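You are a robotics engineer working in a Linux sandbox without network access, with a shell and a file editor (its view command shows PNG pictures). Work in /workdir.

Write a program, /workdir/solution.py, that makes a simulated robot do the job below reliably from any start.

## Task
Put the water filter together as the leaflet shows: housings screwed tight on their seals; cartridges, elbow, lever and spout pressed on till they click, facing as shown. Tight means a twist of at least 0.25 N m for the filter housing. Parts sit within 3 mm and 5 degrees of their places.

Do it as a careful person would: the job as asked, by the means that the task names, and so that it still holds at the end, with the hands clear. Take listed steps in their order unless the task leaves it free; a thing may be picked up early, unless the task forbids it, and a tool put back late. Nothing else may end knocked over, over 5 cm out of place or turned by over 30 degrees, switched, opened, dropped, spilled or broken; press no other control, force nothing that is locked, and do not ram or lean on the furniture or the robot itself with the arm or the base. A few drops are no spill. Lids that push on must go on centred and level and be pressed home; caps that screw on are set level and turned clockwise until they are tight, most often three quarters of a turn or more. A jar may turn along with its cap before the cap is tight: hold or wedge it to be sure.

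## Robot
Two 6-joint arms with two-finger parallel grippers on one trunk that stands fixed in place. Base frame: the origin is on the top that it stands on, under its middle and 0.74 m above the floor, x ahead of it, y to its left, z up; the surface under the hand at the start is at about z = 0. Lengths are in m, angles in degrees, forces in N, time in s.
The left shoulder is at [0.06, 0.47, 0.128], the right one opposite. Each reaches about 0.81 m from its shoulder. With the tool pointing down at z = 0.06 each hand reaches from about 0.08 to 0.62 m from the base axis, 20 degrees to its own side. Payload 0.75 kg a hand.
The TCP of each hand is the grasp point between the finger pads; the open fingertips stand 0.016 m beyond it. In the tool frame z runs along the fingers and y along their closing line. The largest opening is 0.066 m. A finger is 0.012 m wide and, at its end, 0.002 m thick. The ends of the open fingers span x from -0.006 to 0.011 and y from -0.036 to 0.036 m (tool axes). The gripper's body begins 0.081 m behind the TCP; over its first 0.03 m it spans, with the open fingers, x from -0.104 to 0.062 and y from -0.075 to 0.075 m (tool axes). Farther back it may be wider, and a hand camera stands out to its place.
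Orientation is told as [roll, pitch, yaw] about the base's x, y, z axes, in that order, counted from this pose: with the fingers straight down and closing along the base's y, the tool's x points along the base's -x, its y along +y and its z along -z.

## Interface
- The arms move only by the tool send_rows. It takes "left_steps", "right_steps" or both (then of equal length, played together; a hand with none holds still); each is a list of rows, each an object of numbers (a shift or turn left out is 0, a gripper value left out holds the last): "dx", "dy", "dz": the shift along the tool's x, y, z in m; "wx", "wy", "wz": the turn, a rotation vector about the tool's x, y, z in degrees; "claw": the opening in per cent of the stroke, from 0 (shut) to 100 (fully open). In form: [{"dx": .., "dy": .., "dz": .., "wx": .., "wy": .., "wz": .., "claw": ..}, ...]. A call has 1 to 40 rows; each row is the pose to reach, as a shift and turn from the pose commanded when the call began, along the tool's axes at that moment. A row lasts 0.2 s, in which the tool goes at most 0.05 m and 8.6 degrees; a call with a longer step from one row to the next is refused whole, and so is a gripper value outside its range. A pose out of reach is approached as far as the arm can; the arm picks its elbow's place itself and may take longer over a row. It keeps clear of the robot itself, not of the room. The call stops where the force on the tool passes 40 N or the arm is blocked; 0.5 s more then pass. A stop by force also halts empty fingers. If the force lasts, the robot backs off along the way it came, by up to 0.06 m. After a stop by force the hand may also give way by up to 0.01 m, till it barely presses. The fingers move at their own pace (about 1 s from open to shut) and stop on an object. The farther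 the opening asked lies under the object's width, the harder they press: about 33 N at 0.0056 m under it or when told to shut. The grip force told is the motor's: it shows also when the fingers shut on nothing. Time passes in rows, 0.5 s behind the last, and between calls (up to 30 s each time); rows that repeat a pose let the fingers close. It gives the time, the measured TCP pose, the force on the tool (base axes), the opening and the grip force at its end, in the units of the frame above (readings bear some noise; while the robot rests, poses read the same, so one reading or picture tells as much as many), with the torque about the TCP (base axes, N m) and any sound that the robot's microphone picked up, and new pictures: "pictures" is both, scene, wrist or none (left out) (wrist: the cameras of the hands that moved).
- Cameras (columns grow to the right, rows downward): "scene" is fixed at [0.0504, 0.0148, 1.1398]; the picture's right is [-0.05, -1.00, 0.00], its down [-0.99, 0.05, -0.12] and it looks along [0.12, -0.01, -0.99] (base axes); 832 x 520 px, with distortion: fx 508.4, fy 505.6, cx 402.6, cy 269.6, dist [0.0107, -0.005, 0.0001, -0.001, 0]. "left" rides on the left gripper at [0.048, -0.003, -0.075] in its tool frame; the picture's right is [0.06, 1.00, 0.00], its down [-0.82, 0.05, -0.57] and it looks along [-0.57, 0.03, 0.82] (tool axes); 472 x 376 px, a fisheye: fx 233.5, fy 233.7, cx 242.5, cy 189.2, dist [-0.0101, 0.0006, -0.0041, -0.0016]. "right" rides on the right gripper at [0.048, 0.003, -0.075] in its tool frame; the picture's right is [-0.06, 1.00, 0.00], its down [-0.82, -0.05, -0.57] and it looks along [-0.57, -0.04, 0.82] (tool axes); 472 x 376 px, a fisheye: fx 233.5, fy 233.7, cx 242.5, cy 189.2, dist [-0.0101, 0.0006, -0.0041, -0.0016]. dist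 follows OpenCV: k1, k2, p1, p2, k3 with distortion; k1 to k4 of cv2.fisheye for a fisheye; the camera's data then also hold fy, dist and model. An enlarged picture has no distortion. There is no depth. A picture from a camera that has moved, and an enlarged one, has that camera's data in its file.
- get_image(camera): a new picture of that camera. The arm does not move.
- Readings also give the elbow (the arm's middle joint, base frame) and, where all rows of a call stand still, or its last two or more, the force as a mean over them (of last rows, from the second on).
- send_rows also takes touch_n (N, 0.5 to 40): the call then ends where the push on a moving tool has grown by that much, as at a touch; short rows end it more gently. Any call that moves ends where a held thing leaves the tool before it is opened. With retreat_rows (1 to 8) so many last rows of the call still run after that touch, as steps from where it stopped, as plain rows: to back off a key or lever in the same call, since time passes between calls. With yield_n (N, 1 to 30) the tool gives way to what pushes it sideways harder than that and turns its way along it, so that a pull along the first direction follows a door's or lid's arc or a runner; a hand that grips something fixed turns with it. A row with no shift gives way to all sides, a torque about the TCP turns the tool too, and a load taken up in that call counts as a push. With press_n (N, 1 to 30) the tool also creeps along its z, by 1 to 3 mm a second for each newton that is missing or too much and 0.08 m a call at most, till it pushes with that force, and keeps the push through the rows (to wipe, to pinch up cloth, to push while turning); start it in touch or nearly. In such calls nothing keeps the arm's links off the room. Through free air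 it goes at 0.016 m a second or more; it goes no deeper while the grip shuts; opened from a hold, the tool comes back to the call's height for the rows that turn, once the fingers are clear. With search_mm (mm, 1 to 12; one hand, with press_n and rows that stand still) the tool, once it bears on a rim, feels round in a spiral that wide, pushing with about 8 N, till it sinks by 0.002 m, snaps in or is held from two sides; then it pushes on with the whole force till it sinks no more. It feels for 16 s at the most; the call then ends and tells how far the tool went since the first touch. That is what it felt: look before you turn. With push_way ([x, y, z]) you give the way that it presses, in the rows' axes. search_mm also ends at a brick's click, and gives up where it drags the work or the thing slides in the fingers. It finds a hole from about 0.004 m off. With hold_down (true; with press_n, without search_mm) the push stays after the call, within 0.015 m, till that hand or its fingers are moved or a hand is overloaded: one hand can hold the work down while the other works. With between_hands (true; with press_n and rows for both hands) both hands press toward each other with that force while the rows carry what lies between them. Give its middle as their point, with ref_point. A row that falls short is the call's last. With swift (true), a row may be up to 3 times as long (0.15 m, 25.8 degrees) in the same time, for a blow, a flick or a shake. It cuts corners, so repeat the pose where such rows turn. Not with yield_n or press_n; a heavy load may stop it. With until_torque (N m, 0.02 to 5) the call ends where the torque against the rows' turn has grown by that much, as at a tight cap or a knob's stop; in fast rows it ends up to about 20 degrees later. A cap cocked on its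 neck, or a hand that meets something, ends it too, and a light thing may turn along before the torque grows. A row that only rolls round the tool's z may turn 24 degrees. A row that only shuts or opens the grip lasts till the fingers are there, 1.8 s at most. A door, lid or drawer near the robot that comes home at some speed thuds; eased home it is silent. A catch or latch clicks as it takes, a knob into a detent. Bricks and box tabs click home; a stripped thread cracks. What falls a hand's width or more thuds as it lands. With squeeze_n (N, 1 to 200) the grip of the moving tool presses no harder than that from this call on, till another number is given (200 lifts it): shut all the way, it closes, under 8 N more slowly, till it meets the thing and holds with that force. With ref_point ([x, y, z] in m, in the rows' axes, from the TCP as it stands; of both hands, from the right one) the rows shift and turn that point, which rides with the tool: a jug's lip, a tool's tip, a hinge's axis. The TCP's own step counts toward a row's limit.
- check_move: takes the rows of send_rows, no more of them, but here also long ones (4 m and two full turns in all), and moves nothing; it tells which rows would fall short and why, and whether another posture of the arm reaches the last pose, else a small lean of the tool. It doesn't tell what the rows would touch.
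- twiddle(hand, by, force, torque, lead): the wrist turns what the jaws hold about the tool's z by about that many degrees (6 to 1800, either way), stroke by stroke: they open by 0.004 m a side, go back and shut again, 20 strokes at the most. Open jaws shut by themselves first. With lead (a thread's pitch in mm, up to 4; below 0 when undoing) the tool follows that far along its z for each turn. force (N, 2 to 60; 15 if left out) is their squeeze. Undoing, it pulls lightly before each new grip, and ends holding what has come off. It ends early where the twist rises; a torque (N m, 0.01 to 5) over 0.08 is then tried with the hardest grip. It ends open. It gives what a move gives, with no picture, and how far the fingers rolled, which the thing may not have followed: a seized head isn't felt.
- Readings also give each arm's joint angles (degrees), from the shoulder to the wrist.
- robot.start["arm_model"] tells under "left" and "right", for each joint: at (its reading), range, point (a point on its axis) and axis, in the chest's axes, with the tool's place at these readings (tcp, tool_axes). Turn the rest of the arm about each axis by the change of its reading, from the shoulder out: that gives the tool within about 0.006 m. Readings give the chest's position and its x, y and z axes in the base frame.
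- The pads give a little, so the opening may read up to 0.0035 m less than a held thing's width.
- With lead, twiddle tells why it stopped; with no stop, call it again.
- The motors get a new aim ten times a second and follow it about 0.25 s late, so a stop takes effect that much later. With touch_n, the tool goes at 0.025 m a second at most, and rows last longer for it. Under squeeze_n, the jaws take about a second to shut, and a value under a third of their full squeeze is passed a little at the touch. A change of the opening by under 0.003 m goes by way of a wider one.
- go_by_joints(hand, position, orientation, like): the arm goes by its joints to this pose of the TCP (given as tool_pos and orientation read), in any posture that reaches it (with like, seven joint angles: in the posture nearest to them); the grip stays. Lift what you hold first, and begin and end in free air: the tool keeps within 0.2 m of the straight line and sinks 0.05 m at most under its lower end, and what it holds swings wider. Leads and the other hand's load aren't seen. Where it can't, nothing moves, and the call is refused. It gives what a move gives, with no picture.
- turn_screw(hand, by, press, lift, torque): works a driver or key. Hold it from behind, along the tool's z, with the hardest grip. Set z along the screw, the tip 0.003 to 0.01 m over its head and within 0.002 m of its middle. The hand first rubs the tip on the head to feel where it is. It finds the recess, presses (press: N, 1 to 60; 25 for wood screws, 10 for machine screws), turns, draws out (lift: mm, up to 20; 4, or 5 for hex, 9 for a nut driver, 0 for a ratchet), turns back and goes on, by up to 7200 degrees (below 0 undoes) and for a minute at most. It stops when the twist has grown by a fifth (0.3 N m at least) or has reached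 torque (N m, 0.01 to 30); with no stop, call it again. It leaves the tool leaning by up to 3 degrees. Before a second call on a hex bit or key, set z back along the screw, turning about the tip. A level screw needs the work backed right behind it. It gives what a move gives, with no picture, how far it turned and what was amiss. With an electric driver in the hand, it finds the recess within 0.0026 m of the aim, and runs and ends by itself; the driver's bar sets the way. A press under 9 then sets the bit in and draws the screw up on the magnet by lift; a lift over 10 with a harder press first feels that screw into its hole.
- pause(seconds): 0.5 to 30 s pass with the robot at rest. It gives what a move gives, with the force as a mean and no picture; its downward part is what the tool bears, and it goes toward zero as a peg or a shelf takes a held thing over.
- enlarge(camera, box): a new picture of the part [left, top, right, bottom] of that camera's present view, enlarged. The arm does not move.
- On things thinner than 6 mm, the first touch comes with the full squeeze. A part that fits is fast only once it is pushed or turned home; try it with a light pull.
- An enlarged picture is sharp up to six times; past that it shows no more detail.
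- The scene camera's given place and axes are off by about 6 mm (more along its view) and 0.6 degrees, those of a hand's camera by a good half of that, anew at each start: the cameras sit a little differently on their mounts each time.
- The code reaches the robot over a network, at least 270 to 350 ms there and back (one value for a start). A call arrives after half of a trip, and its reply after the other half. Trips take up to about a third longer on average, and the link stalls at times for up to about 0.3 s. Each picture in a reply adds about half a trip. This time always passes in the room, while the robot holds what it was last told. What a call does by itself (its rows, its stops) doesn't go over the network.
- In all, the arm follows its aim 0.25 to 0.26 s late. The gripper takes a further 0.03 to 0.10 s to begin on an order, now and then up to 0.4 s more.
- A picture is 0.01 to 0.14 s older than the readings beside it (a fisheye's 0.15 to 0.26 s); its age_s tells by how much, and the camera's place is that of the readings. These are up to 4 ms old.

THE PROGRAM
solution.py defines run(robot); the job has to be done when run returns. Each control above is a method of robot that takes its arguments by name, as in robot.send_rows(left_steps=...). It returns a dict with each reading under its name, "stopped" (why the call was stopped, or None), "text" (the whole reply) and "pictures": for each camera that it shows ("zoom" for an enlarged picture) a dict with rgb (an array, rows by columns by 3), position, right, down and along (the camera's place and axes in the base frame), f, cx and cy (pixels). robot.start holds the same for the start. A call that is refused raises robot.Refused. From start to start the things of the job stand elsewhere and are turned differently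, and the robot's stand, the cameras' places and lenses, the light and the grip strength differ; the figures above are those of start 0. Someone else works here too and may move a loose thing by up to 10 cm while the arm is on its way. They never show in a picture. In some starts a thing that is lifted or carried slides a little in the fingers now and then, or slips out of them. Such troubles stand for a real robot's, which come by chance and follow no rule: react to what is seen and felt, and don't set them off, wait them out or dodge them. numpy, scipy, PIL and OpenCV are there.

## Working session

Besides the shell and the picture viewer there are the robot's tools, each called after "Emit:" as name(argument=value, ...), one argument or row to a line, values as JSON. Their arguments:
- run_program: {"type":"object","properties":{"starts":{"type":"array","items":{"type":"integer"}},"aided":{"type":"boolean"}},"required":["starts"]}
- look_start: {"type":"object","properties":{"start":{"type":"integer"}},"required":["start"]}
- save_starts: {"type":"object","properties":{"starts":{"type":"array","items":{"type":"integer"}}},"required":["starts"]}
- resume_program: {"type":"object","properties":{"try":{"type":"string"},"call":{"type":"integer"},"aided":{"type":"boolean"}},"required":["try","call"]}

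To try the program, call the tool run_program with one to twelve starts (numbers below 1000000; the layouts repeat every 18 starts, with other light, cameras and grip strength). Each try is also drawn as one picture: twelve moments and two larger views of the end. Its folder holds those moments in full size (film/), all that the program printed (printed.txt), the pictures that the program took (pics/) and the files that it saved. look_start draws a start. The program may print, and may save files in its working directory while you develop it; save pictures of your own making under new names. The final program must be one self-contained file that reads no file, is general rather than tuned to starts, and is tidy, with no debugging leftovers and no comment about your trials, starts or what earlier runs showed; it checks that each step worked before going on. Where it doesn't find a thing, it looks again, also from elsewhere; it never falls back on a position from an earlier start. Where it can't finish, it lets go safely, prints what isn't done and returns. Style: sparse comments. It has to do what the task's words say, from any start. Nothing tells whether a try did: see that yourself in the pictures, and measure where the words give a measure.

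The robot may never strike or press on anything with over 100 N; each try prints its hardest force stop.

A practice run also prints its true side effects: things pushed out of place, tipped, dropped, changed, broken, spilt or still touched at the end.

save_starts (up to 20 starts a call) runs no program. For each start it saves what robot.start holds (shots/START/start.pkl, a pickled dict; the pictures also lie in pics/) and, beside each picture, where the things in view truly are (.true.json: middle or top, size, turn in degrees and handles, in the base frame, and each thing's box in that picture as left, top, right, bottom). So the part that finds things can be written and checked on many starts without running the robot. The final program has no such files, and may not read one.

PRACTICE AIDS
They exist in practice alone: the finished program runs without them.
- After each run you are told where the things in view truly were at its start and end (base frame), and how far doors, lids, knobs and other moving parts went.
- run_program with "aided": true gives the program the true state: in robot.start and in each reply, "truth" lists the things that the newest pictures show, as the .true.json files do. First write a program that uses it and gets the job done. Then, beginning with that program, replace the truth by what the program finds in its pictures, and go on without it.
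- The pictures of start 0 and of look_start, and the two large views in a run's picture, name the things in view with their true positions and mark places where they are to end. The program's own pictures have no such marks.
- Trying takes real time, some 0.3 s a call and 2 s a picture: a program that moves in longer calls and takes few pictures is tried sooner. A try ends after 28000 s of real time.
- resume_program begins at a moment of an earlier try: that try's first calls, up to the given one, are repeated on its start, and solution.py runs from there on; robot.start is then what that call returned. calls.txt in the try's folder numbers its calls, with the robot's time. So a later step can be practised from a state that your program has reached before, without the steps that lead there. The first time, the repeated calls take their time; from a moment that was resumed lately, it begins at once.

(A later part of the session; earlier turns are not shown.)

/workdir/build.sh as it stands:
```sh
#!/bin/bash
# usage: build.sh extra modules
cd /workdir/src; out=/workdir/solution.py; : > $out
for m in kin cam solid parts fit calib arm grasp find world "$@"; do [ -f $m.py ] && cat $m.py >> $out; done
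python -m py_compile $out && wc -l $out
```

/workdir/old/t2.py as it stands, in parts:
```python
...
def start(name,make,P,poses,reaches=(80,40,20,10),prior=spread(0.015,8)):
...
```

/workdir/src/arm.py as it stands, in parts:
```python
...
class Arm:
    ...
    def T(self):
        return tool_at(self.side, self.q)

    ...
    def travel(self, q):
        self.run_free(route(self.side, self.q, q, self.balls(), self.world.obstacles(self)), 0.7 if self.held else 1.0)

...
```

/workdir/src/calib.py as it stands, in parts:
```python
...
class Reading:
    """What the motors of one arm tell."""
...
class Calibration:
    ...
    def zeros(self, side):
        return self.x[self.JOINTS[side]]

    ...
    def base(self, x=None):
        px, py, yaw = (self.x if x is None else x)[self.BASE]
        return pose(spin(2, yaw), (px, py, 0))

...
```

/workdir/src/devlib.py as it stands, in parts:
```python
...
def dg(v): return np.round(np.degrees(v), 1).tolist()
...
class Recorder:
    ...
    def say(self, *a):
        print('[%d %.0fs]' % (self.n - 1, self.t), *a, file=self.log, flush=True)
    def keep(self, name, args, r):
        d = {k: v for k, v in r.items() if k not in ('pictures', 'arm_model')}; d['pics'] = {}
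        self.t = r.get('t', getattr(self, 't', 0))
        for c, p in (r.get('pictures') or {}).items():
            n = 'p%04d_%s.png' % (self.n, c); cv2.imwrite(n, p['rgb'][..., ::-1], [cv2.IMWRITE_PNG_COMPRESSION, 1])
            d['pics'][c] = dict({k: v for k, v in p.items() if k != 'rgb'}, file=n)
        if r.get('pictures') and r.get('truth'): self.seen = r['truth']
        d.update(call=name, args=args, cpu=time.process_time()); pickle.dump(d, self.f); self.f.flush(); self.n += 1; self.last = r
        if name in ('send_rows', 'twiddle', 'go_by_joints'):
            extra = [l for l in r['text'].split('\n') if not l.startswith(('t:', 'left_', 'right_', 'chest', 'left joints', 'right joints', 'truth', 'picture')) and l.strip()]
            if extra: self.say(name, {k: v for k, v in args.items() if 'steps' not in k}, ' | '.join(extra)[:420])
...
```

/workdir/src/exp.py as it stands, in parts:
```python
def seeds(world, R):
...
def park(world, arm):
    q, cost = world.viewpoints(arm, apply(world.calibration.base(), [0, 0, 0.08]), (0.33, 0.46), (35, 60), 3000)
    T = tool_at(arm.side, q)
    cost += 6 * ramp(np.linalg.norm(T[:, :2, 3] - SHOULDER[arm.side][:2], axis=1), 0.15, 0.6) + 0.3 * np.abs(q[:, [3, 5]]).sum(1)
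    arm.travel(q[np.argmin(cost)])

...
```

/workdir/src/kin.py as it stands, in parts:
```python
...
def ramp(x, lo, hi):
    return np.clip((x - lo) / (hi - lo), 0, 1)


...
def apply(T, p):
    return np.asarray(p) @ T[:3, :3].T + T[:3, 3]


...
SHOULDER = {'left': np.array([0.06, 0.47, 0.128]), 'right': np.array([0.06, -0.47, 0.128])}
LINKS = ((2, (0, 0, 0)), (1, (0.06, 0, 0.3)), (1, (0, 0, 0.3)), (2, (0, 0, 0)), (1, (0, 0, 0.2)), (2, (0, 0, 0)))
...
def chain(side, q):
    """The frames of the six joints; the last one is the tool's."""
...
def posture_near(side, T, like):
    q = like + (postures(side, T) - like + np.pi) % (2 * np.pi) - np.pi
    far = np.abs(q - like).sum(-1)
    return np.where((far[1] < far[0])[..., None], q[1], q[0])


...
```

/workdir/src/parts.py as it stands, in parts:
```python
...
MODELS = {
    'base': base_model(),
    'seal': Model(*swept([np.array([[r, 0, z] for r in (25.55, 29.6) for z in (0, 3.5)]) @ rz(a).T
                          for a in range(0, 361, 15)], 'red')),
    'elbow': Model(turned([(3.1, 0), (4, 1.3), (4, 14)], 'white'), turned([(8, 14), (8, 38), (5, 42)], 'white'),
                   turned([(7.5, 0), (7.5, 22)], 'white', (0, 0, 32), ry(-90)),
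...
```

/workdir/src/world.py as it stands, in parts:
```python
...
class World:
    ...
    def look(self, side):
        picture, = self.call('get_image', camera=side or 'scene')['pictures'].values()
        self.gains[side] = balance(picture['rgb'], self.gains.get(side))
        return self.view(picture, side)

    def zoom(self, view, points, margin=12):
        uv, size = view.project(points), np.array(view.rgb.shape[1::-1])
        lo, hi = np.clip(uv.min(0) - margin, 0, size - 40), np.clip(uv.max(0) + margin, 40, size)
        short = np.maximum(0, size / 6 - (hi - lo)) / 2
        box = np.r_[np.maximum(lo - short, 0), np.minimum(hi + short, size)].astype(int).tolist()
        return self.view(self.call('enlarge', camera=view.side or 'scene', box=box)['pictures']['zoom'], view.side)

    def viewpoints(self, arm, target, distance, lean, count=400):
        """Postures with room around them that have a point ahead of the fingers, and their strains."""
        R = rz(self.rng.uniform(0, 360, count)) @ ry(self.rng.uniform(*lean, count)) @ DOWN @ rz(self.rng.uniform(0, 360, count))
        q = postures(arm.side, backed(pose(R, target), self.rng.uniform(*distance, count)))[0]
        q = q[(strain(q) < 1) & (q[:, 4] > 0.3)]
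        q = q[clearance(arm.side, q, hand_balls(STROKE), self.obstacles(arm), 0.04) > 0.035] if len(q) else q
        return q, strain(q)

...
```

```bash
cd /workdir; sed -i "s/'truth', 'picture'))/'truth', 'picture', 'head pan'))/" src/devlib.py
cat > show.sh <<'E'
#!/bin/bash
grep -v 'send_rows {} head pan, tilt: \[[-0-9., ]*\]$' /workdir/runs/$1/dev.txt | sed 's/head pan, tilt: \[[-0-9., ]*\] | //; s/head pan, tilt: \[[-0-9., ]*\]//; s/, '"'push_way'"': \[[^]]*\]//; s/np\.float64//g; s/np\.//g; s/, /,/g'
E
chmod +x show.sh; ./show.sh 008_start17 | sed -n '/^\[119/,$p' | grep -v 'trim\|^ *File\|^    \|hand own\|hand far' | cut -c1-300
```

```text
[119 201s]   hover off seat [0.5,2.0,16.4] [0.5,-0.1,0.1] ([2.6,-4.8,3.4],[0.05,0.17,-0.11]) w 33.1 est-true [3.7,-5.1,-0.6] yaw -62.7/-65 tilt 0.5/1
[120 204s] send_rows {'press_n': 3} 
[121 204s]   press 3 off seat [1.4,0.5,10.6] [-0.2,0.2,0.4] ([-1.1,0.9,5.0],[-0.03,0.13,-0.18]) w 33.1 est-true [3.7,-5.3,-1.4] yaw -62.4/-65 tilt 0.3/0
[122 207s] send_rows {'press_n': 6} heard: snap
[123 207s]   press 6 off seat [1.5,-0.4,-0.8] [-0.4,0.3,0.4] ([2.8,-3.5,10.6],[0.21,0.04,-0.3]) w 33.1 est-true [2.9,-5.2,-0.8] yaw -62.4/-65 tilt 0.5/1
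[124 211s] send_rows {'press_n': 10} 
[125 211s]   press 10 off seat [1.5,-0.6,-0.8] [-0.7,0.4,0.3] ([1.9,-0.9,12.4],[0.24,0.08,-0.38]) w 33.1 est-true [2.9,-5.3,-0.9] yaw -62.4/-65 tilt 0.8/0
[126 214s] send_rows {'press_n': 15} 
[127 214s]   press 15 off seat [1.5,-0.9,-0.8] [-1.1,0.4,0.2] ([0.7,3.5,17.6],[0.23,-0.03,-0.3]) w 33.1 est-true [2.8,-5.4,-1.0] yaw -62.5/-65 tilt 1.1/0
[128 217s] send_rows {'press_n': 22} 
[129 217s]   press 22 off seat [0.9,-1.6,-4.9] [-1.4,0.8,0.3] ([-0.4,7.6,22.0],[0.16,0.45,-0.41]) w 33.1 est-true [2.5,-6.0,-5.1] yaw -62.5/-65 tilt 1.6/0
[130 220s] send_rows {'press_n': 30} heard: pop | stops so far: 1,the hardest at 40 N | stopped in row 8 (left hand): the force on the tool passed its limit at 40 N (the readings are from after the stop); the commanded pose is now the measured one
[131 220s]   press 30 off seat [1.3,-2.8,-10.5] [-2.7,0.3,-0.4] ([-1.9,2.2,0.1],[-0.08,-0.04,0.08]) w 32.8 est-true [2.8,-6.7,-10.9] yaw -63.2/-65 tilt 2.7/0
[132 222s] send_rows {} stops so far: 1,the hardest at 40 N
[133 224s] send_rows {} stops so far: 1,the hardest at 40 N
[134 224s]   released est-true [1.3,-4.9,0.0] yaw -62.8/-65 tilt 0.0/0 | base est-true [3.1,-3.4,5.3] yaw -62.8/-64 tilt 0.0/0
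[134 224s] PLAN lever right 0.17 lean 0 0 [42.0,29.0,88.6,0.0,62.4,-3.0] [70.1,12.5,107.0,0.0,60.5,-92.1]
[135 231s] send_rows {} stops so far: 1,the hardest at 40 N
[136 232s] send_rows {} stops so far: 1,the hardest at 40 N
[137 236s] send_rows {} stops so far: 1,the hardest at 40 N
[139 236s] refit lever 0.8 224 est-true [5.4,-2.7,-6.5] yaw -178.2/-180 tilt 13.6/0
[140 238s] send_rows {} stops so far: 1,the hardest at 40 N
[141 241s] send_rows {} stops so far: 1,the hardest at 40 N
[142 242s] send_rows {} stops so far: 1,the hardest at 40 N
[143 243s] send_rows {} stops so far: 1,the hardest at 40 N
[144 244s] send_rows {} stops so far: 1,the hardest at 40 N
[145 246s] send_rows {} stops so far: 1,the hardest at 40 N
[146 248s] send_rows {} stops so far: 1,the hardest at 40 N
[147 249s] send_rows {} stops so far: 1,the hardest at 40 N
[148 250s] send_rows {} stops so far: 1,the hardest at 40 N
[149 252s] send_rows {} stops so far: 1,the hardest at 40 N
[150 253s] send_rows {} stops so far: 1,the hardest at 40 N
[151 254s] send_rows {} stops so far: 1,the hardest at 40 N
[151 254s]   width 20.9 26.8 [-6.1,8.4,1.0] [0.3,0.2,0.6]
[152 256s] send_rows {} stops so far: 1,the hardest at 40 N
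[153 263s] send_rows {} stops so far: 1,the hardest at 40 N
[156 263s]   in hand both 0.5 129 [-0.1,-2.3,4.3] [-4.5,-13.2,-8.5] est-true [0.9,-2.0,0.3] yaw -72.6/-73 tilt 14.1/14
[156 263s]   base fits True 0.94 194 True 0.82 535
[157 268s] send_rows {} stops so far: 1,the hardest at 40 N
[158 269s] send_rows {} stops so far: 1,the hardest at 40 N
[159 270s] send_rows {} stops so far: 1,the hardest at 40 N
[160 272s] send_rows {} stops so far: 1,the hardest at 40 N
[161 273s] send_rows {} stops so far: 1,the hardest at 40 N
[162 274s] send_rows {} stops so far: 1,the hardest at 40 N
[163 274s]   hover off seat [-0.2,-0.2,15.9] [-0.0,-0.0,0.1] ([1.6,3.3,-2.9],[-0.01,-0.03,-0.02]) w 20.8 est-true [1.1,-3.8,-1.6] yaw -62.9/-63 tilt 0.0/1
[164 278s] send_rows {'press_n': 3} stops so far: 1,the hardest at 40 N
[165 278s]   press 3 off seat [0.8,2.8,10.8] [1.6,-0.3,-0.2] ([2.3,4.6,3.3],[-0.31,0.13,0.13]) w 20.8 est-true [1.0,-3.0,-1.9] yaw -63.2/-64 tilt 1.6/1
[166 281s] send_rows {'press_n': 6} stops so far: 1,the hardest at 40 N
[167 281s]   press 6 off seat [-0.4,1.1,5.2] [1.5,-0.2,0.0] ([-0.8,-3.5,6.2],[-0.38,0.2,0.09]) w 20.8 est-true [0.8,-2.7,-1.6] yaw -63.0/-64 tilt 1.5/1
[168 284s] send_rows {'press_n': 10} heard: snap | stops so far: 1,the hardest at 40 N
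[169 284s]   press 10 off seat [-0.6,0.6,0.4] [1.5,-0.2,0.1] ([-0.3,-3.1,12.8],[-0.56,0.11,0.17]) w 20.8 est-true [0.7,-3.2,-2.3] yaw -62.9/-64 tilt 1.5/1
[170 287s] send_rows {'press_n': 15} stops so far: 1,the hardest at 40 N
[171 287s]   press 15 off seat [-0.6,0.7,0.3] [1.6,-0.2,0.1] ([-0.6,-7.1,18.2],[-0.65,0.13,0.18]) w 20.9 est-true [0.7,-3.1,-2.4] yaw -62.9/-64 tilt 1.6/0
[172 291s] send_rows {'press_n': 22} stops so far: 1,the hardest at 40 N
[173 291s]   press 22 off seat [-0.6,0.9,0.2] [1.8,-0.2,-0.0] ([-1.5,-9.5,28.1],[-1.04,0.16,0.18]) w 20.9 est-true [0.7,-3.0,-2.6] yaw -63.0/-64 tilt 1.8/0
[174 294s] send_rows {'press_n': 30} stops so far: 1,the hardest at 40 N
[175 294s]   press 30 off seat [-0.6,1.0,0.1] [2.0,-0.2,-0.2] ([1.2,-11.5,34.8],[-1.3,0.12,0.2]) w 21.3 est-true [0.6,-2.9,-2.7] yaw -63.2/-64 tilt 2.0/0
[176 296s] send_rows {} stops so far: 1,the hardest at 40 N
[177 298s] send_rows {} stops so far: 1,the hardest at 40 N
[178 298s]   released est-true [1.3,-3.5,-2.5] yaw -63.0/-64 tilt 0.0/0 | base est-true [-0.6,-3.4,5.3] yaw -63.0/-64 tilt 0.0/0
[178 298s] PLAN sediment left 0.16 lean 0 0 [-4.1,-6.6,125.9,0.0,60.7,-44.1] [-71.6,21.3,78.7,0.0,80.1,-38.6]
[179 304s] send_rows {} stops so far: 1,the hardest at 40 N
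[180 305s] send_rows {} stops so far: 1,the hardest at 40 N
[181 308s] send_rows {} stops so far: 1,the hardest at 40 N
[183 308s] refit sediment 1.0 333 est-true [-3.9,-1.5,0.4] yaw -144.5/-140 tilt 0.5/0
[184 311s] send_rows {} stops so far: 1,the hardest at 40 N
[185 312s] send_rows {} stops so far: 1,the hardest at 40 N
[186 314s] send_rows {} stops so far: 1,the hardest at 40 N
[187 316s] send_rows {} stops so far: 1,the hardest at 40 N
[188 317s] send_rows {} stops so far: 1,the hardest at 40 N
[189 318s] send_rows {} stops so far: 1,the hardest at 40 N
[190 320s] send_rows {} stops so far: 1,the hardest at 40 N
[191 321s] send_rows {} stops so far: 1,the hardest at 40 N
[192 322s] send_rows {} stops so far: 1,the hardest at 40 N
[192 322s]   width 35.8 27.2 [0.6,-0.1,0.8] [0.3,-0.1,0.3]
[193 324s] send_rows {} stops so far: 1,the hardest at 40 N
[194 330s] send_rows {} stops so far: 1,the hardest at 40 N
[197 330s]   in hand both 0.63 221 [2.0,-0.6,0.1] [0.3,-0.7,2.1] est-true [-0.8,-3.1,-0.8] yaw 148.9/152 tilt 0.8/1
[197 330s]   base fits True 0.9 155 False 0.89 360
[198 333s] send_rows {} stops so far: 1,the hardest at 40 N
[199 335s] send_rows {} stops so far: 1,the hardest at 40 N
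[200 336s] send_rows {} stops so far: 1,the hardest at 40 N
[201 337s] send_rows {} stops so far: 1,the hardest at 40 N
[202 338s] send_rows {} stops so far: 1,the hardest at 40 N
[203 340s] send_rows {} stops so far: 1,the hardest at 40 N
[204 341s] send_rows {} stops so far: 1,the hardest at 40 N
[205 342s] send_rows {} stops so far: 1,the hardest at 40 N
[206 344s] send_rows {} stops so far: 1,the hardest at 40 N
[207 346s] send_rows {} stops so far: 1,the hardest at 40 N
[208 346s]   hover off seat [1.5,1.1,16.9] [0.0,0.2,0.1] ([1.9,-7.0,-3.0],[0.24,-0.01,0.04]) w 35.8 est-true [-0.1,-4.3,-1.1] yaw 146.9/150 tilt 0.2/1
[209 349s] send_rows {'press_n': 3} stops so far: 1,the hardest at 40 N
[210 349s]   press 3 off seat [2.8,-3.0,6.9] [-1.2,-0.1,0.1] ([2.6,-12.0,6.6],[0.45,0.11,0.02]) w 35.8 est-true [-0.1,-4.3,-0.1] yaw 146.9/150 tilt 1.2/2
[211 352s] send_rows {'press_n': 6} stops so far: 1,the hardest at 40 N
[212 352s]   press 6 off seat [4.8,-4.1,4.0] [-1.9,-0.4,0.3] ([3.8,-11.4,11.2],[0.42,0.2,0.0]) w 35.8 est-true [0.7,-4.8,-1.0] yaw 147.1/150 tilt 1.9/3
[213 356s] send_rows {'press_n': 10} stops so far: 1,the hardest at 40 N
[214 356s]   press 10 off seat [7.0,-6.1,2.9] [-2.6,-0.7,0.4] ([3.4,-9.5,15.3],[0.46,0.19,-0.01]) w 35.8 est-true [1.6,-6.2,-1.2] yaw 147.3/150 tilt 2.7/5
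[215 359s] send_rows {'press_n': 15} stops so far: 1,the hardest at 40 N
[216 359s]   press 15 off seat [8.1,-7.1,0.5] [-3.3,-1.1,0.4] ([3.4,-5.8,20.7],[0.52,0.18,-0.02]) w 35.8 est-true [2.4,-6.6,-0.6] yaw 147.3/150 tilt 3.5/5
[217 362s] send_rows {'press_n': 22} stops so far: 1,the hardest at 40 N
[218 362s]   press 22 off seat [8.7,-10.0,-0.1] [-4.3,-1.4,0.3] ([1.3,-4.7,27.7],[0.62,0.14,-0.02]) w 35.9 est-true [2.7,-7.6,-1.3] yaw 147.2/150 tilt 4.6/6
[219 365s] send_rows {'press_n': 30} stops so far: 1,the hardest at 40 N
[220 365s]   press 30 off seat [11.5,-12.8,-12.6] [-5.5,-2.0,0.3] ([0.6,2.1,30.6],[0.64,0.23,-0.06]) w 35.7 est-true [5.0,-9.4,-13.9] yaw 147.3/151 tilt 5.9/5
[221 367s] send_rows {} stops so far: 1,the hardest at 40 N
[222 370s] send_rows {} stops so far: 1,the hardest at 40 N
[223 370s]   released est-true [-3.8,-1.4,-1.0] yaw 146.8/151 tilt 0.0/5 | base est-true [-0.8,-3.6,5.3] yaw -63.0/-64 tilt 0.0/0
[223 370s] PLAN carbon right 0.66 lean 30 30 [36.8,32.2,75.7,31.6,67.1,93.5] [52.6,16.1,92.2,31.8,69.0,89.6]
[224 375s] send_rows {} stops so far: 1,the hardest at 40 N
[225 376s] send_rows {} stops so far: 1,the hardest at 40 N
[226 382s] send_rows {} stops so far: 1,the hardest at 40 N
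[228 382s] refit carbon 0.89 311 est-true [1.2,-3.1,-3.4] yaw -11.9/-8 tilt 0.5/0
[229 384s] send_rows {} stops so far: 1,the hardest at 40 N
[230 386s] send_rows {} stops so far: 1,the hardest at 40 N
[231 387s] send_rows {} stops so far: 1,the hardest at 40 N
[232 388s] send_rows {} stops so far: 1,the hardest at 40 N
[233 390s] send_rows {} stops so far: 1,the hardest at 40 N
[234 391s] send_rows {} stops so far: 1,the hardest at 40 N
[235 394s] send_rows {} stops so far: 1,the hardest at 40 N
[236 395s] send_rows {} stops so far: 1,the hardest at 40 N
[237 396s] send_rows {} stops so far: 1,the hardest at 40 N
[238 397s] send_rows {} stops so far: 1,the hardest at 40 N
[239 398s] send_rows {} stops so far: 1,the hardest at 40 N
[240 400s] send_rows {} stops so far: 1,the hardest at 40 N
[240 400s]   width 35.7 27.5 [0.1,-0.1,0.7] [0.1,0.7,-0.4]
[241 402s] send_rows {} stops so far: 1,the hardest at 40 N
[242 406s] send_rows {} stops so far: 1,the hardest at 40 N
[245 406s]   in hand both 0.82 168 [-2.6,2.5,0.2] [1.8,-0.1,-0.1] est-true [-0.4,-1.2,-0.4] yaw 12.9/17 tilt 2.6/1
[245 406s]   base fits True 0.89 177 True 0.86 286
[246 409s] send_rows {} stops so far: 1,the hardest at 40 N
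[247 410s] send_rows {} stops so far: 1,the hardest at 40 N
[248 412s] send_rows {} stops so far: 1,the hardest at 40 N
[249 413s] send_rows {} stops so far: 1,the hardest at 40 N
[250 414s] send_rows {} stops so far: 1,the hardest at 40 N
[251 416s] send_rows {} stops so far: 1,the hardest at 40 N
[252 417s] send_rows {} stops so far: 1,the hardest at 40 N
[253 419s] send_rows {} stops so far: 1,the hardest at 40 N
[254 420s] send_rows {} stops so far: 1,the hardest at 40 N
[255 422s] send_rows {} stops so far: 1,the hardest at 40 N
[256 422s]   hover off seat [-0.3,-2.3,15.3] [-0.5,0.2,-0.1] ([-1.9,-0.9,-8.1],[0.17,-0.28,-0.13]) w 35.7 est-true [-1.0,-2.0,-1.7] yaw 13.0/17 tilt 0.5/3
[257 425s] send_rows {'press_n': 3} stops so far: 1,the hardest at 40 N
[258 425s]   press 3 off seat [1.2,2.7,9.1] [0.9,-0.5,-0.2] ([3.9,4.5,3.2],[-0.26,0.19,0.19]) w 35.7 est-true [-1.1,-2.2,-0.9] yaw 12.9/17 tilt 1.0/1
[259 428s] send_rows {'press_n': 6} stops so far: 1,the hardest at 40 N
[260 428s]   press 6 off seat [-0.7,3.8,3.6] [1.4,-0.4,-0.2] ([3.8,2.7,9.3],[-0.44,0.21,0.18]) w 35.7 est-true [-0.9,-1.5,-1.4] yaw 12.9/17 tilt 1.4/2
[261 432s] send_rows {'press_n': 10} stops so far: 1,the hardest at 40 N
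[262 432s]   press 10 off seat [-2.2,6.6,2.5] [1.9,-0.3,-0.4] ([3.1,1.4,12.7],[-0.52,0.3,0.17]) w 35.7 est-true [-1.3,-0.2,-1.6] yaw 12.7/16 tilt 2.0/4
[263 435s] send_rows {'press_n': 15} heard: snap | stops so far: 1,the hardest at 40 N
[264 435s]   press 15 off seat [-2.3,7.6,-0.3] [2.5,-0.5,-0.3] ([3.2,0.2,18.0],[-0.46,0.35,0.26]) w 36.2 est-true [-1.6,0.4,-1.3] yaw 12.7/16 tilt 2.5/4
[265 438s] send_rows {'press_n': 22} stops so far: 1,the hardest at 40 N
[266 438s]   press 22 off seat [-2.0,9.1,-0.6] [3.3,-0.5,-0.6] ([3.9,-3.5,25.5],[-0.6,0.47,0.3]) w 36.1 est-true [-2.3,0.1,-1.6] yaw 12.5/16 tilt 3.3/4
[267 442s] send_rows {'press_n': 30} stops so far: 1,the hardest at 40 N
[268 442s]   press 30 off seat [-1.9,12.3,-7.7] [4.4,-1.1,-0.4] ([-0.8,-8.8,29.9],[-0.63,0.49,0.33]) w 36.3 est-true [-2.7,2.3,-8.9] yaw 12.7/15 tilt 4.6/4
[269 443s] send_rows {} stops so far: 1,the hardest at 40 N
[270 446s] send_rows {} stops so far: 1,the hardest at 40 N
[271 446s]   released est-true [0.1,-5.1,-1.0] yaw 13.1/15 tilt 0.0/4 | base est-true [-1.3,-3.2,5.3] yaw -63.0/-64 tilt 0.0/0
[271 446s] PLAN housing0 left 0.2 lean 12 12 [-52.0,34.8,54.6,-0.2,78.7,1.0] [-71.2,11.4,84.0,-1.5,72.7,7.1]
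[272 451s] send_rows {} stops so far: 1,the hardest at 40 N
[273 452s] send_rows {} stops so far: 1,the hardest at 40 N
[274 456s] send_rows {} stops so far: 1,the hardest at 40 N
[276 456s] refit housing 0.59 263 est-true [-1.6,-1.6,0.2] yaw 157.2/157 tilt 0.4/0
[277 458s] send_rows {} stops so far: 1,the hardest at 40 N
[278 460s] send_rows {} stops so far: 1,the hardest at 40 N
[279 462s] send_rows {} stops so far: 1,the hardest at 40 N
[280 463s] send_rows {} stops so far: 1,the hardest at 40 N
[281 466s] send_rows {} stops so far: 1,the hardest at 40 N
[282 467s] send_rows {} stops so far: 1,the hardest at 40 N
[283 468s] send_rows {} stops so far: 1,the hardest at 40 N
[284 470s] send_rows {} stops so far: 1,the hardest at 40 N
[285 471s] send_rows {} stops so far: 1,the hardest at 40 N
[286 473s] send_rows {} stops so far: 1,the hardest at 40 N
[286 473s]   width 39.1 27.3 [0.6,-1.1,4.8] [-0.2,-0.5,0.0]
[287 475s] send_rows {} stops so far: 1,the hardest at 40 N
[288 480s] send_rows {} stops so far: 1,the hardest at 40 N
[291 480s]   in hand both 0.37 265 [4.7,23.9,4.6] [10.0,-2.0,-2.7] est-true [-0.6,7.8,1.8] yaw 129.9/132 tilt 10.0/0
[291 480s]   base fits True 0.94 80 False 0.97 163
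[292 484s] send_rows {} stops so far: 1,the hardest at 40 N
[293 485s] send_rows {} stops so far: 1,the hardest at 40 N
[294 487s] send_rows {} stops so far: 1,the hardest at 40 N
[295 488s] send_rows {} stops so far: 1,the hardest at 40 N
[296 489s] send_rows {} stops so far: 1,the hardest at 40 N
[297 490s] send_rows {} stops so far: 1,the hardest at 40 N
[298 492s] send_rows {} heard: snap | stops so far: 1,the hardest at 40 N
[299 492s]   hover off seat [-1.0,-0.0,115.0] [-0.1,0.4,0.3] ([-1.3,-0.6,7.3],[-0.04,-0.03,0.06]) w 39.1 est-true [-0.9,7.2,-0.0] yaw 132.4/136 tilt 0.5/10
[300 494s] send_rows {} stops so far: 2,the hardest at 40 N | stopped in row 8 (left hand): the force on the tool passed its limit at 40 N (the readings are from after the stop); the commanded pose is now the measured one
[300 494s] Traceback (most recent call last):
<run_path>.Trouble: the left arm was stopped: stopped in row 8 (left hand): the force on the tool passed its limit at 40 N (the readings are from after the stop); the commanded pose is now the measured one
```

```bash
cd /workdir; ls runs/008_start17/o0*; cat > mont.py <<'E'
import sys,cv2,numpy as np
n=int(sys.argv[1]); s=int(sys.argv[2]); ims=[cv2.imread(f) for f in sys.argv[3:]]
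ims=[cv2.resize(i,None,fx=s/max(i.shape[:2]),fy=s/max(i.shape[:2]),interpolation=cv2.INTER_AREA) if max(i.shape[:2])!=s else i for i in ims]
H=max(i.shape[0] for i in ims); W=max(i.shape[1] for i in ims)
ims=[np.pad(i,((0,H-i.shape[0]),(0,W-i.shape[1]),(0,0))) for i in ims]
while len(ims)%n: ims.append(0*ims[0])
cv2.imwrite('/workdir/tmp/a.png',np.vstack([np.hstack(ims[k:k+n]) for k in range(0,len(ims),n)]))
E
cd runs/008_start17; python ../../mont.py 3 472 o0140_refit.png o0157_own.png o0157_far.png o0277_refit.png o0292_own.png o0292_far.png o0229_refit.png o0246_own.png o0246_far.png
```

```text
runs/008_start17/o0024_refit.png
runs/008_start17/o0041_far.png
runs/008_start17/o0041_own.png
runs/008_start17/o0056_refit.png
runs/008_start17/o0071_far.png
runs/008_start17/o0071_own.png
runs/008_start17/o0090_refit.png
runs/008_start17/o0095_refit.png
runs/008_start17/o0112_far.png
runs/008_start17/o0112_own.png
runs/008_start17/o0140_refit.png
runs/008_start17/o0157_far.png
runs/008_start17/o0157_own.png
runs/008_start17/o0184_refit.png
runs/008_start17/o0198_far.png
runs/008_start17/o0198_own.png
runs/008_start17/o0229_refit.png
runs/008_start17/o0246_far.png
runs/008_start17/o0246_own.png
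runs/008_start17/o0277_refit.png
runs/008_start17/o0292_far.png
runs/008_start17/o0292_own.png
```

View /workdir/tmp/a.png

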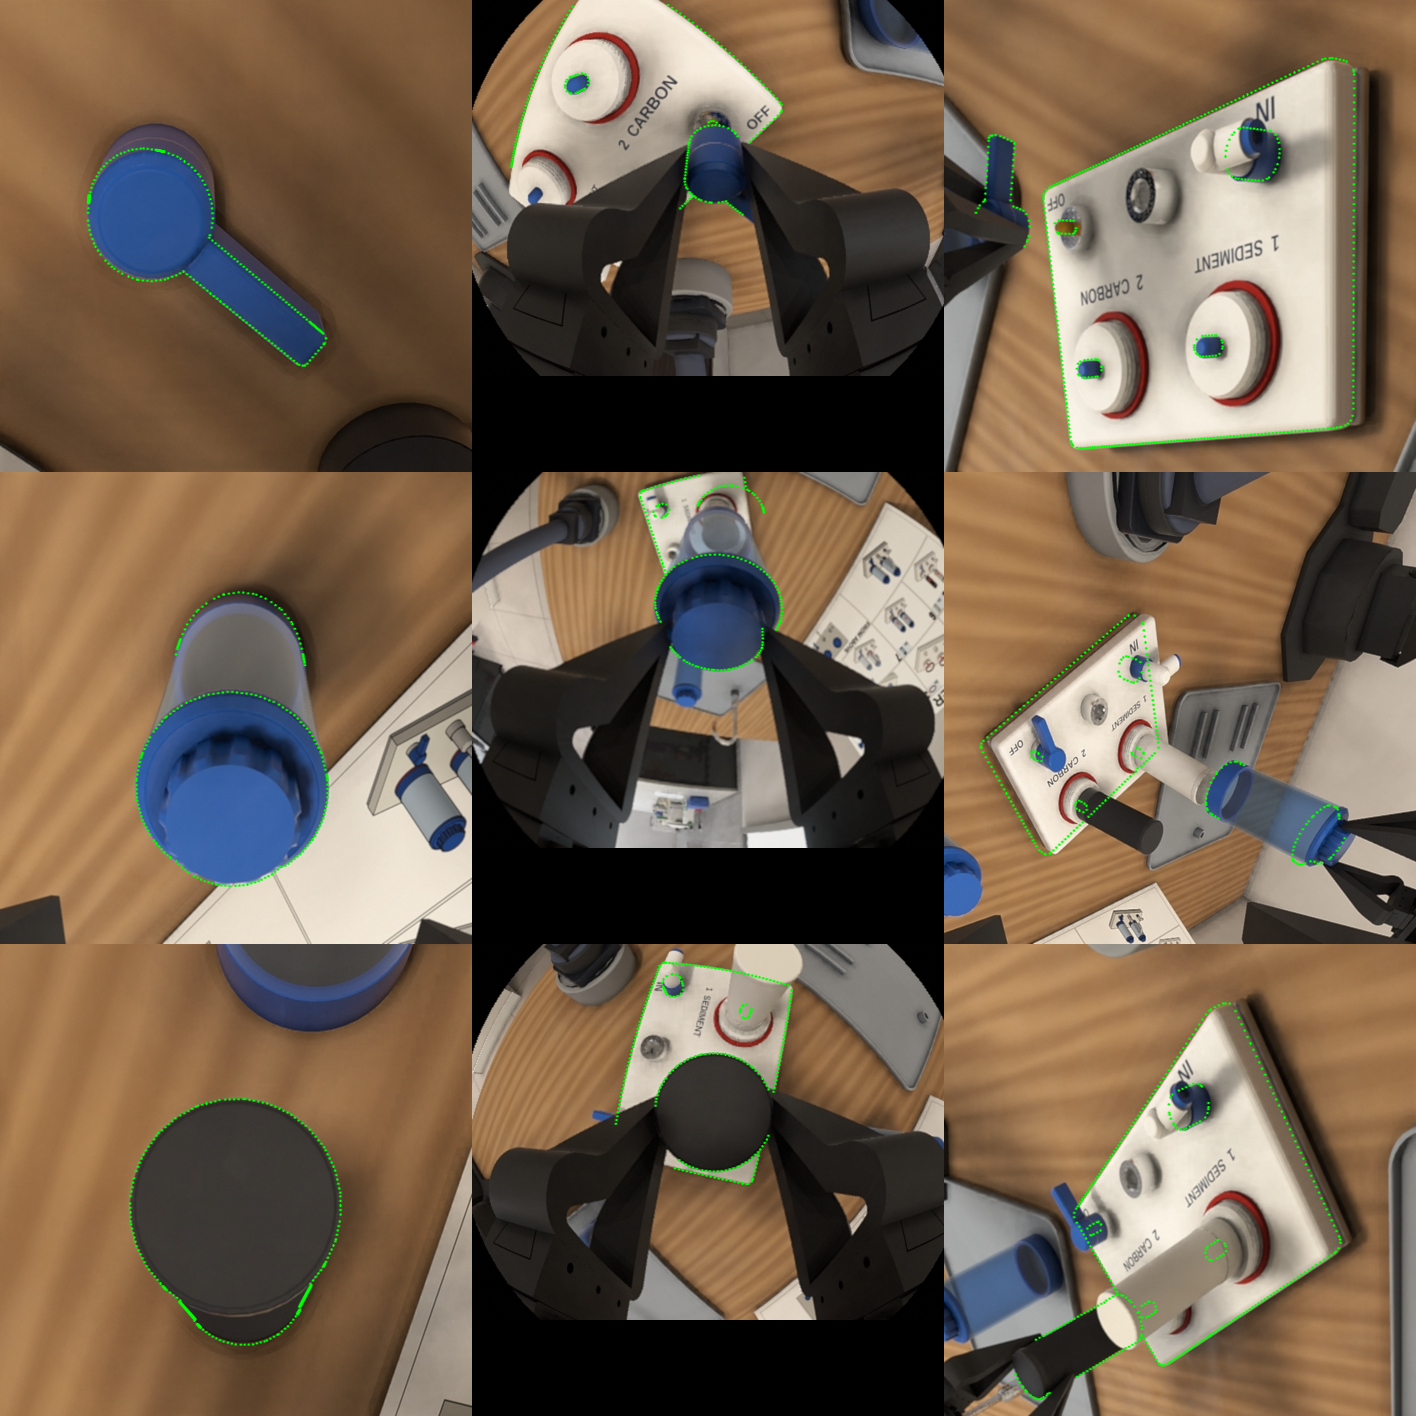

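```bash
cd /workdir
cat > src/exp2.py <<'E'

def experiment(world, R):
    R.seen = R.start['truth']; seeds(world, R); cal = world.calibration
    for arm in world.arms.values(): park(world, arm)
    v = world.look(None); seeds(world, R); world.zoom(v, apply(cal.base(), MODELS['base'].corners))
    for arm in world.arms.values():
        been = [arm.q]
        for k in range(30):
            q, cost = world.viewpoints(arm, apply(cal.base(), [0, 0, 0.03]), (0.1, 0.25) if k % 2 else (0.25, 0.48), (0, 65), 800)
            cost += 3 * ramp(np.linalg.norm((q[:, None] - np.array(been)) * [1, 2, 2, .7, 1, .5], axis=2).min(1), 1.5, 0) + 0.2 * np.linalg.norm(q - arm.q, axis=1)
            try: arm.travel(q[np.argmin(cost)])
            except Trouble as e: R.say(e); continue
            been.append(arm.q); R.say('at', arm.side, dg(arm.q - q[np.argmin(cost)]))
            pickle.dump(dict(call='note', side=arm.side, want=q[np.argmin(cost)] - cal.zeros(arm.side), rubbing=arm.rubbing, pics={}), R.f)
            v = world.look(arm.side); seeds(world, R)
            if k % 2 == 0: world.zoom(v, apply(cal.base(), MODELS['base'].corners), 25)
        park(world, arm)
E
./build.sh devlib exp exp2
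cat > t3.py <<'E'
from dev import *
# stiffness: joint torque from wrench vs lag
for s in (9,13,14):
  L=pickle.load(open(f'runs/007_start{s}/log.pkl','rb')); rows=[]
  for l in L:
    if l['tag']=='move' and not l['stopped']:
        h=l['hand']; r=Reading(h,l); qc=posture_near(h,l['cmd'],r.q)
        F=np.array(chain(h,r.q)); ax=np.array([f[:3,a] for f,(a,_) in zip(F,LINKS)]); J=np.c_[np.cross(ax,r.T[:3,3]-F[:,:3,3]),ax]
        w=np.r_[l.get(h+'_mean force',l[h+'_wrist_force']),l[h+'_wrist_torque']]
        rows.append(np.r_[np.degrees(qc-r.q),J@w,np.linalg.norm((F[4,:3,3]-SHOULDER[h])[:2])])
  rows=np.array(rows)
  for j in range(6):
    A=np.c_[rows[:,j],rows[:,12],np.ones(len(rows))]; c=np.linalg.lstsq(A,rows[:,6+j],rcond=None)[0]
    print(s,j,c,'res',(rows[:,6+j]-A@c).std().round(3),'sd',rows[:,6+j].std().round(3),'mean',rows[:,6+j].mean().round(2))
E
OMP_NUM_THREADS=1 python t3.py
```

```text
1111 /workdir/solution.py
9 0 [-0.9497  1.2065 -0.4262] res 0.661 sd 0.7 mean -0.01
9 1 [ 0.0319  1.8559 -0.2134] res 1.213 sd 1.223 mean 0.43
9 2 [-5.8033  8.9517 -4.8229] res 1.76 sd 3.433 mean 0.21
9 3 [ 0.3429  0.1005 -0.0719] res 0.271 sd 0.291 mean -0.04
9 4 [ 1.3621 10.9046 -3.7304] res 2.049 sd 2.28 mean 0.11
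9 5 [-0.0354  0.0889 -0.0311] res 0.04 sd 0.042 mean 0.0
13 0 [-1.0277  0.2108 -0.1773] res 0.384 sd 0.424 mean -0.08
13 1 [-0.3348 -0.805   0.2249] res 1.375 sd 1.401 mean 0.27
13 2 [-6.4552  4.8465 -3.2414] res 1.319 sd 3.096 mean -0.08
13 3 [-0.0283 -0.5141  0.249 ] res 0.206 sd 0.21 mean 0.06
13 4 [ 1.4919  2.6893 -0.8707] res 1.814 sd 1.865 mean -0.1
13 5 [-0.0512 -0.0322  0.0073] res 0.033 sd 0.035 mean -0.0
14 0 [-0.4852 -1.1336  0.3219] res 0.576 sd 0.585 mean -0.12
14 1 [-0.1823  3.1862 -0.8063] res 1.073 sd 1.12 mean 0.53
14 2 [-3.8296  7.2802 -3.4032] res 2.356 sd 3.005 mean 0.39
14 3 [ 0.2704 -0.0671  0.0227] res 0.265 sd 0.274 mean 0.01
14 4 [-0.4091  7.0708 -2.484 ] res 1.993 sd 2.08 mean 0.13
14 5 [-0.0836 -0.0365  0.0227] res 0.036 sd 0.043 mean 0.0
```

Emit:
run_program(
  starts=[17,5,12],
  aided=true,
)

```text
start 17: the program ran to its end; ended at 292 s after 156 calls; force stops 0; side effects: none; picture: runs/009_start17/film.png
truly, at the start (base frame, m): water filter foot middle [0.199, -0.02, 0.03], turned -64.0 degrees; filter seal middle [0.22, 0.33, 0.015], turned 90.0 degrees; filter seal middle [0.22, 0.22, 0.015], turned 90.0 degrees; inlet elbow middle [0.148, 0.291, 0.012], turned -75.0 degrees; flow lever middle [0.403, -0.147, 0.012], turned -180.0 degrees; sediment cartridge middle [0.344, 0.448, 0.05], turned -140.0 degrees; carbon cartridge middle [0.418, -0.076, 0.05], turned -8.0 degrees; filter housing middle [0.405, 0.027, 0.072], turned 157.0 degrees; filter housing middle [0.231, -0.267, 0.076], turned -153.0 degrees; filter spout middle [0.35, -0.393, 0.088], turned -105.0 degrees; filter leaflet middle [0.565, -0.031, 0.133], turned -90.0 degrees; grey housing tray middle [0.288, -0.376, 0.01], turned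 -105.0 degrees; grey cartridge tray middle [0.295, 0.275, 0.01], turned -90.0 degrees
truly, at the end (base frame, m): water filter foot middle [0.199, -0.02, 0.03], turned -64.0 degrees; filter seal middle [0.22, 0.33, 0.015], turned 90.0 degrees; filter seal middle [0.22, 0.22, 0.015], turned 90.0 degrees; inlet elbow middle [0.148, 0.291, 0.012], turned -75.0 degrees; flow lever middle [0.403, -0.147, 0.012], turned -180.0 degrees; sediment cartridge middle [0.344, 0.448, 0.05], turned -140.0 degrees; carbon cartridge middle [0.418, -0.076, 0.05], turned -8.0 degrees; filter housing middle [0.405, 0.027, 0.072], turned 157.0 degrees; filter housing middle [0.231, -0.267, 0.076], turned -153.0 degrees; filter spout middle [0.35, -0.393, 0.088], turned -105.0 degrees; grey housing tray middle [0.288, -0.376, 0.01], turned -105.0 degrees; grey cartridge tray middle [0.295, 0.275, 0.01], turned -90.0 degrees
cpu 6.571022369 calls 157

start 5: the program ran to its end; ended at 310 s after 156 calls; force stops 0; side effects: none; picture: runs/009_start5/film.png
truly, at the start (base frame, m): water filter foot middle [0.24, 0.062, 0.03], turned -91.0 degrees; filter seal middle [0.22, 0.38, 0.015], turned 90.0 degrees; filter seal middle [0.22, 0.27, 0.015], turned 90.0 degrees; inlet elbow middle [0.377, 0.036, 0.008], turned 48.0 degrees; flow lever middle [0.231, -0.117, 0.012], turned 146.0 degrees; sediment cartridge middle [0.365, 0.384, 0.054], turned -39.0 degrees; carbon cartridge middle [0.366, 0.523, 0.05], turned 116.0 degrees; filter housing middle [0.394, -0.055, 0.072], turned -130.0 degrees; filter housing middle [0.359, -0.409, 0.076], turned 138.0 degrees; filter spout middle [0.333, -0.308, 0.088], turned -90.0 degrees; filter leaflet middle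 [0.575, 0.01, 0.133], turned -90.0 degrees; grey cartridge tray middle [0.295, 0.325, 0.01], turned -90.0 degrees; grey housing tray middle [0.268, -0.308, 0.01], turned -90.0 degrees
truly, at the end (base frame, m): water filter foot middle [0.24, 0.062, 0.03], turned -91.0 degrees; filter seal middle [0.22, 0.38, 0.015], turned 90.0 degrees; filter seal middle [0.22, 0.27, 0.015], turned 90.0 degrees; inlet elbow middle [0.377, 0.036, 0.008], turned 48.0 degrees; flow lever middle [0.231, -0.117, 0.012], turned 146.0 degrees; sediment cartridge middle [0.365, 0.384, 0.054], turned -39.0 degrees; carbon cartridge middle [0.366, 0.523, 0.05], turned 116.0 degrees; filter housing middle [0.394, -0.055, 0.072], turned -130.0 degrees; filter housing middle [0.359, -0.409, 0.076], turned 138.0 degrees; filter spout middle [0.333, -0.308, 0.088], turned -90.0 degrees; grey housing tray middle [0.268, -0.308, 0.01], turned -90.0 degrees; grey cartridge tray middle [0.295, 0.325, 0.01], turned -90.0 degrees
cpu 6.748341321 calls 157

start 12: the program ran to its end; ended at 330 s after 158 calls; force stops 0; side effects: none; picture: runs/009_start12/film.png
truly, at the start (base frame, m): water filter foot middle [0.283, -0.063, 0.03], turned -96.0 degrees; filter seal middle [0.243, 0.302, 0.015], turned 93.0 degrees; filter seal middle [0.249, 0.192, 0.015], turned 93.0 degrees; inlet elbow middle [0.63, 0.236, 0.008], turned -80.0 degrees; flow lever middle [0.311, -0.326, 0.016], turned 108.0 degrees; sediment cartridge middle [0.394, 0.323, 0.054], turned -136.0 degrees; carbon cartridge middle [0.539, 0.161, 0.05], turned 94.0 degrees; filter housing middle [0.467, -0.08, 0.072], turned 13.0 degrees; filter housing middle [0.435, -0.213, 0.072], turned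 -168.0 degrees; filter spout middle [0.41, -0.405, 0.088], turned -90.0 degrees; grey cartridge tray middle [0.321, 0.251, 0.01], turned -87.0 degrees; filter leaflet middle [0.617, -0.143, 0.133], turned -91.0 degrees; grey housing tray middle [0.345, -0.405, 0.01], turned -90.0 degrees
truly, at the end (base frame, m): water filter foot middle [0.283, -0.063, 0.03], turned -96.0 degrees; filter seal middle [0.243, 0.302, 0.015], turned 93.0 degrees; filter seal middle [0.249, 0.192, 0.015], turned 93.0 degrees; inlet elbow middle [0.63, 0.236, 0.008], turned -80.0 degrees; flow lever middle [0.311, -0.326, 0.016], turned 108.0 degrees; sediment cartridge middle [0.394, 0.323, 0.054], turned -136.0 degrees; carbon cartridge middle [0.539, 0.161, 0.05], turned 94.0 degrees; filter housing middle [0.467, -0.08, 0.072], turned 13.0 degrees; filter housing middle [0.435, -0.213, 0.072], turned -168.0 degrees; filter spout middle [0.41, -0.405, 0.088], turned -90.0 degrees; grey cartridge tray middle [0.321, 0.251, 0.01], turned -87.0 degrees; grey housing tray middle [0.345, -0.405, 0.01], turned -90.0 degrees
cpu 7.632086105 calls 159
```

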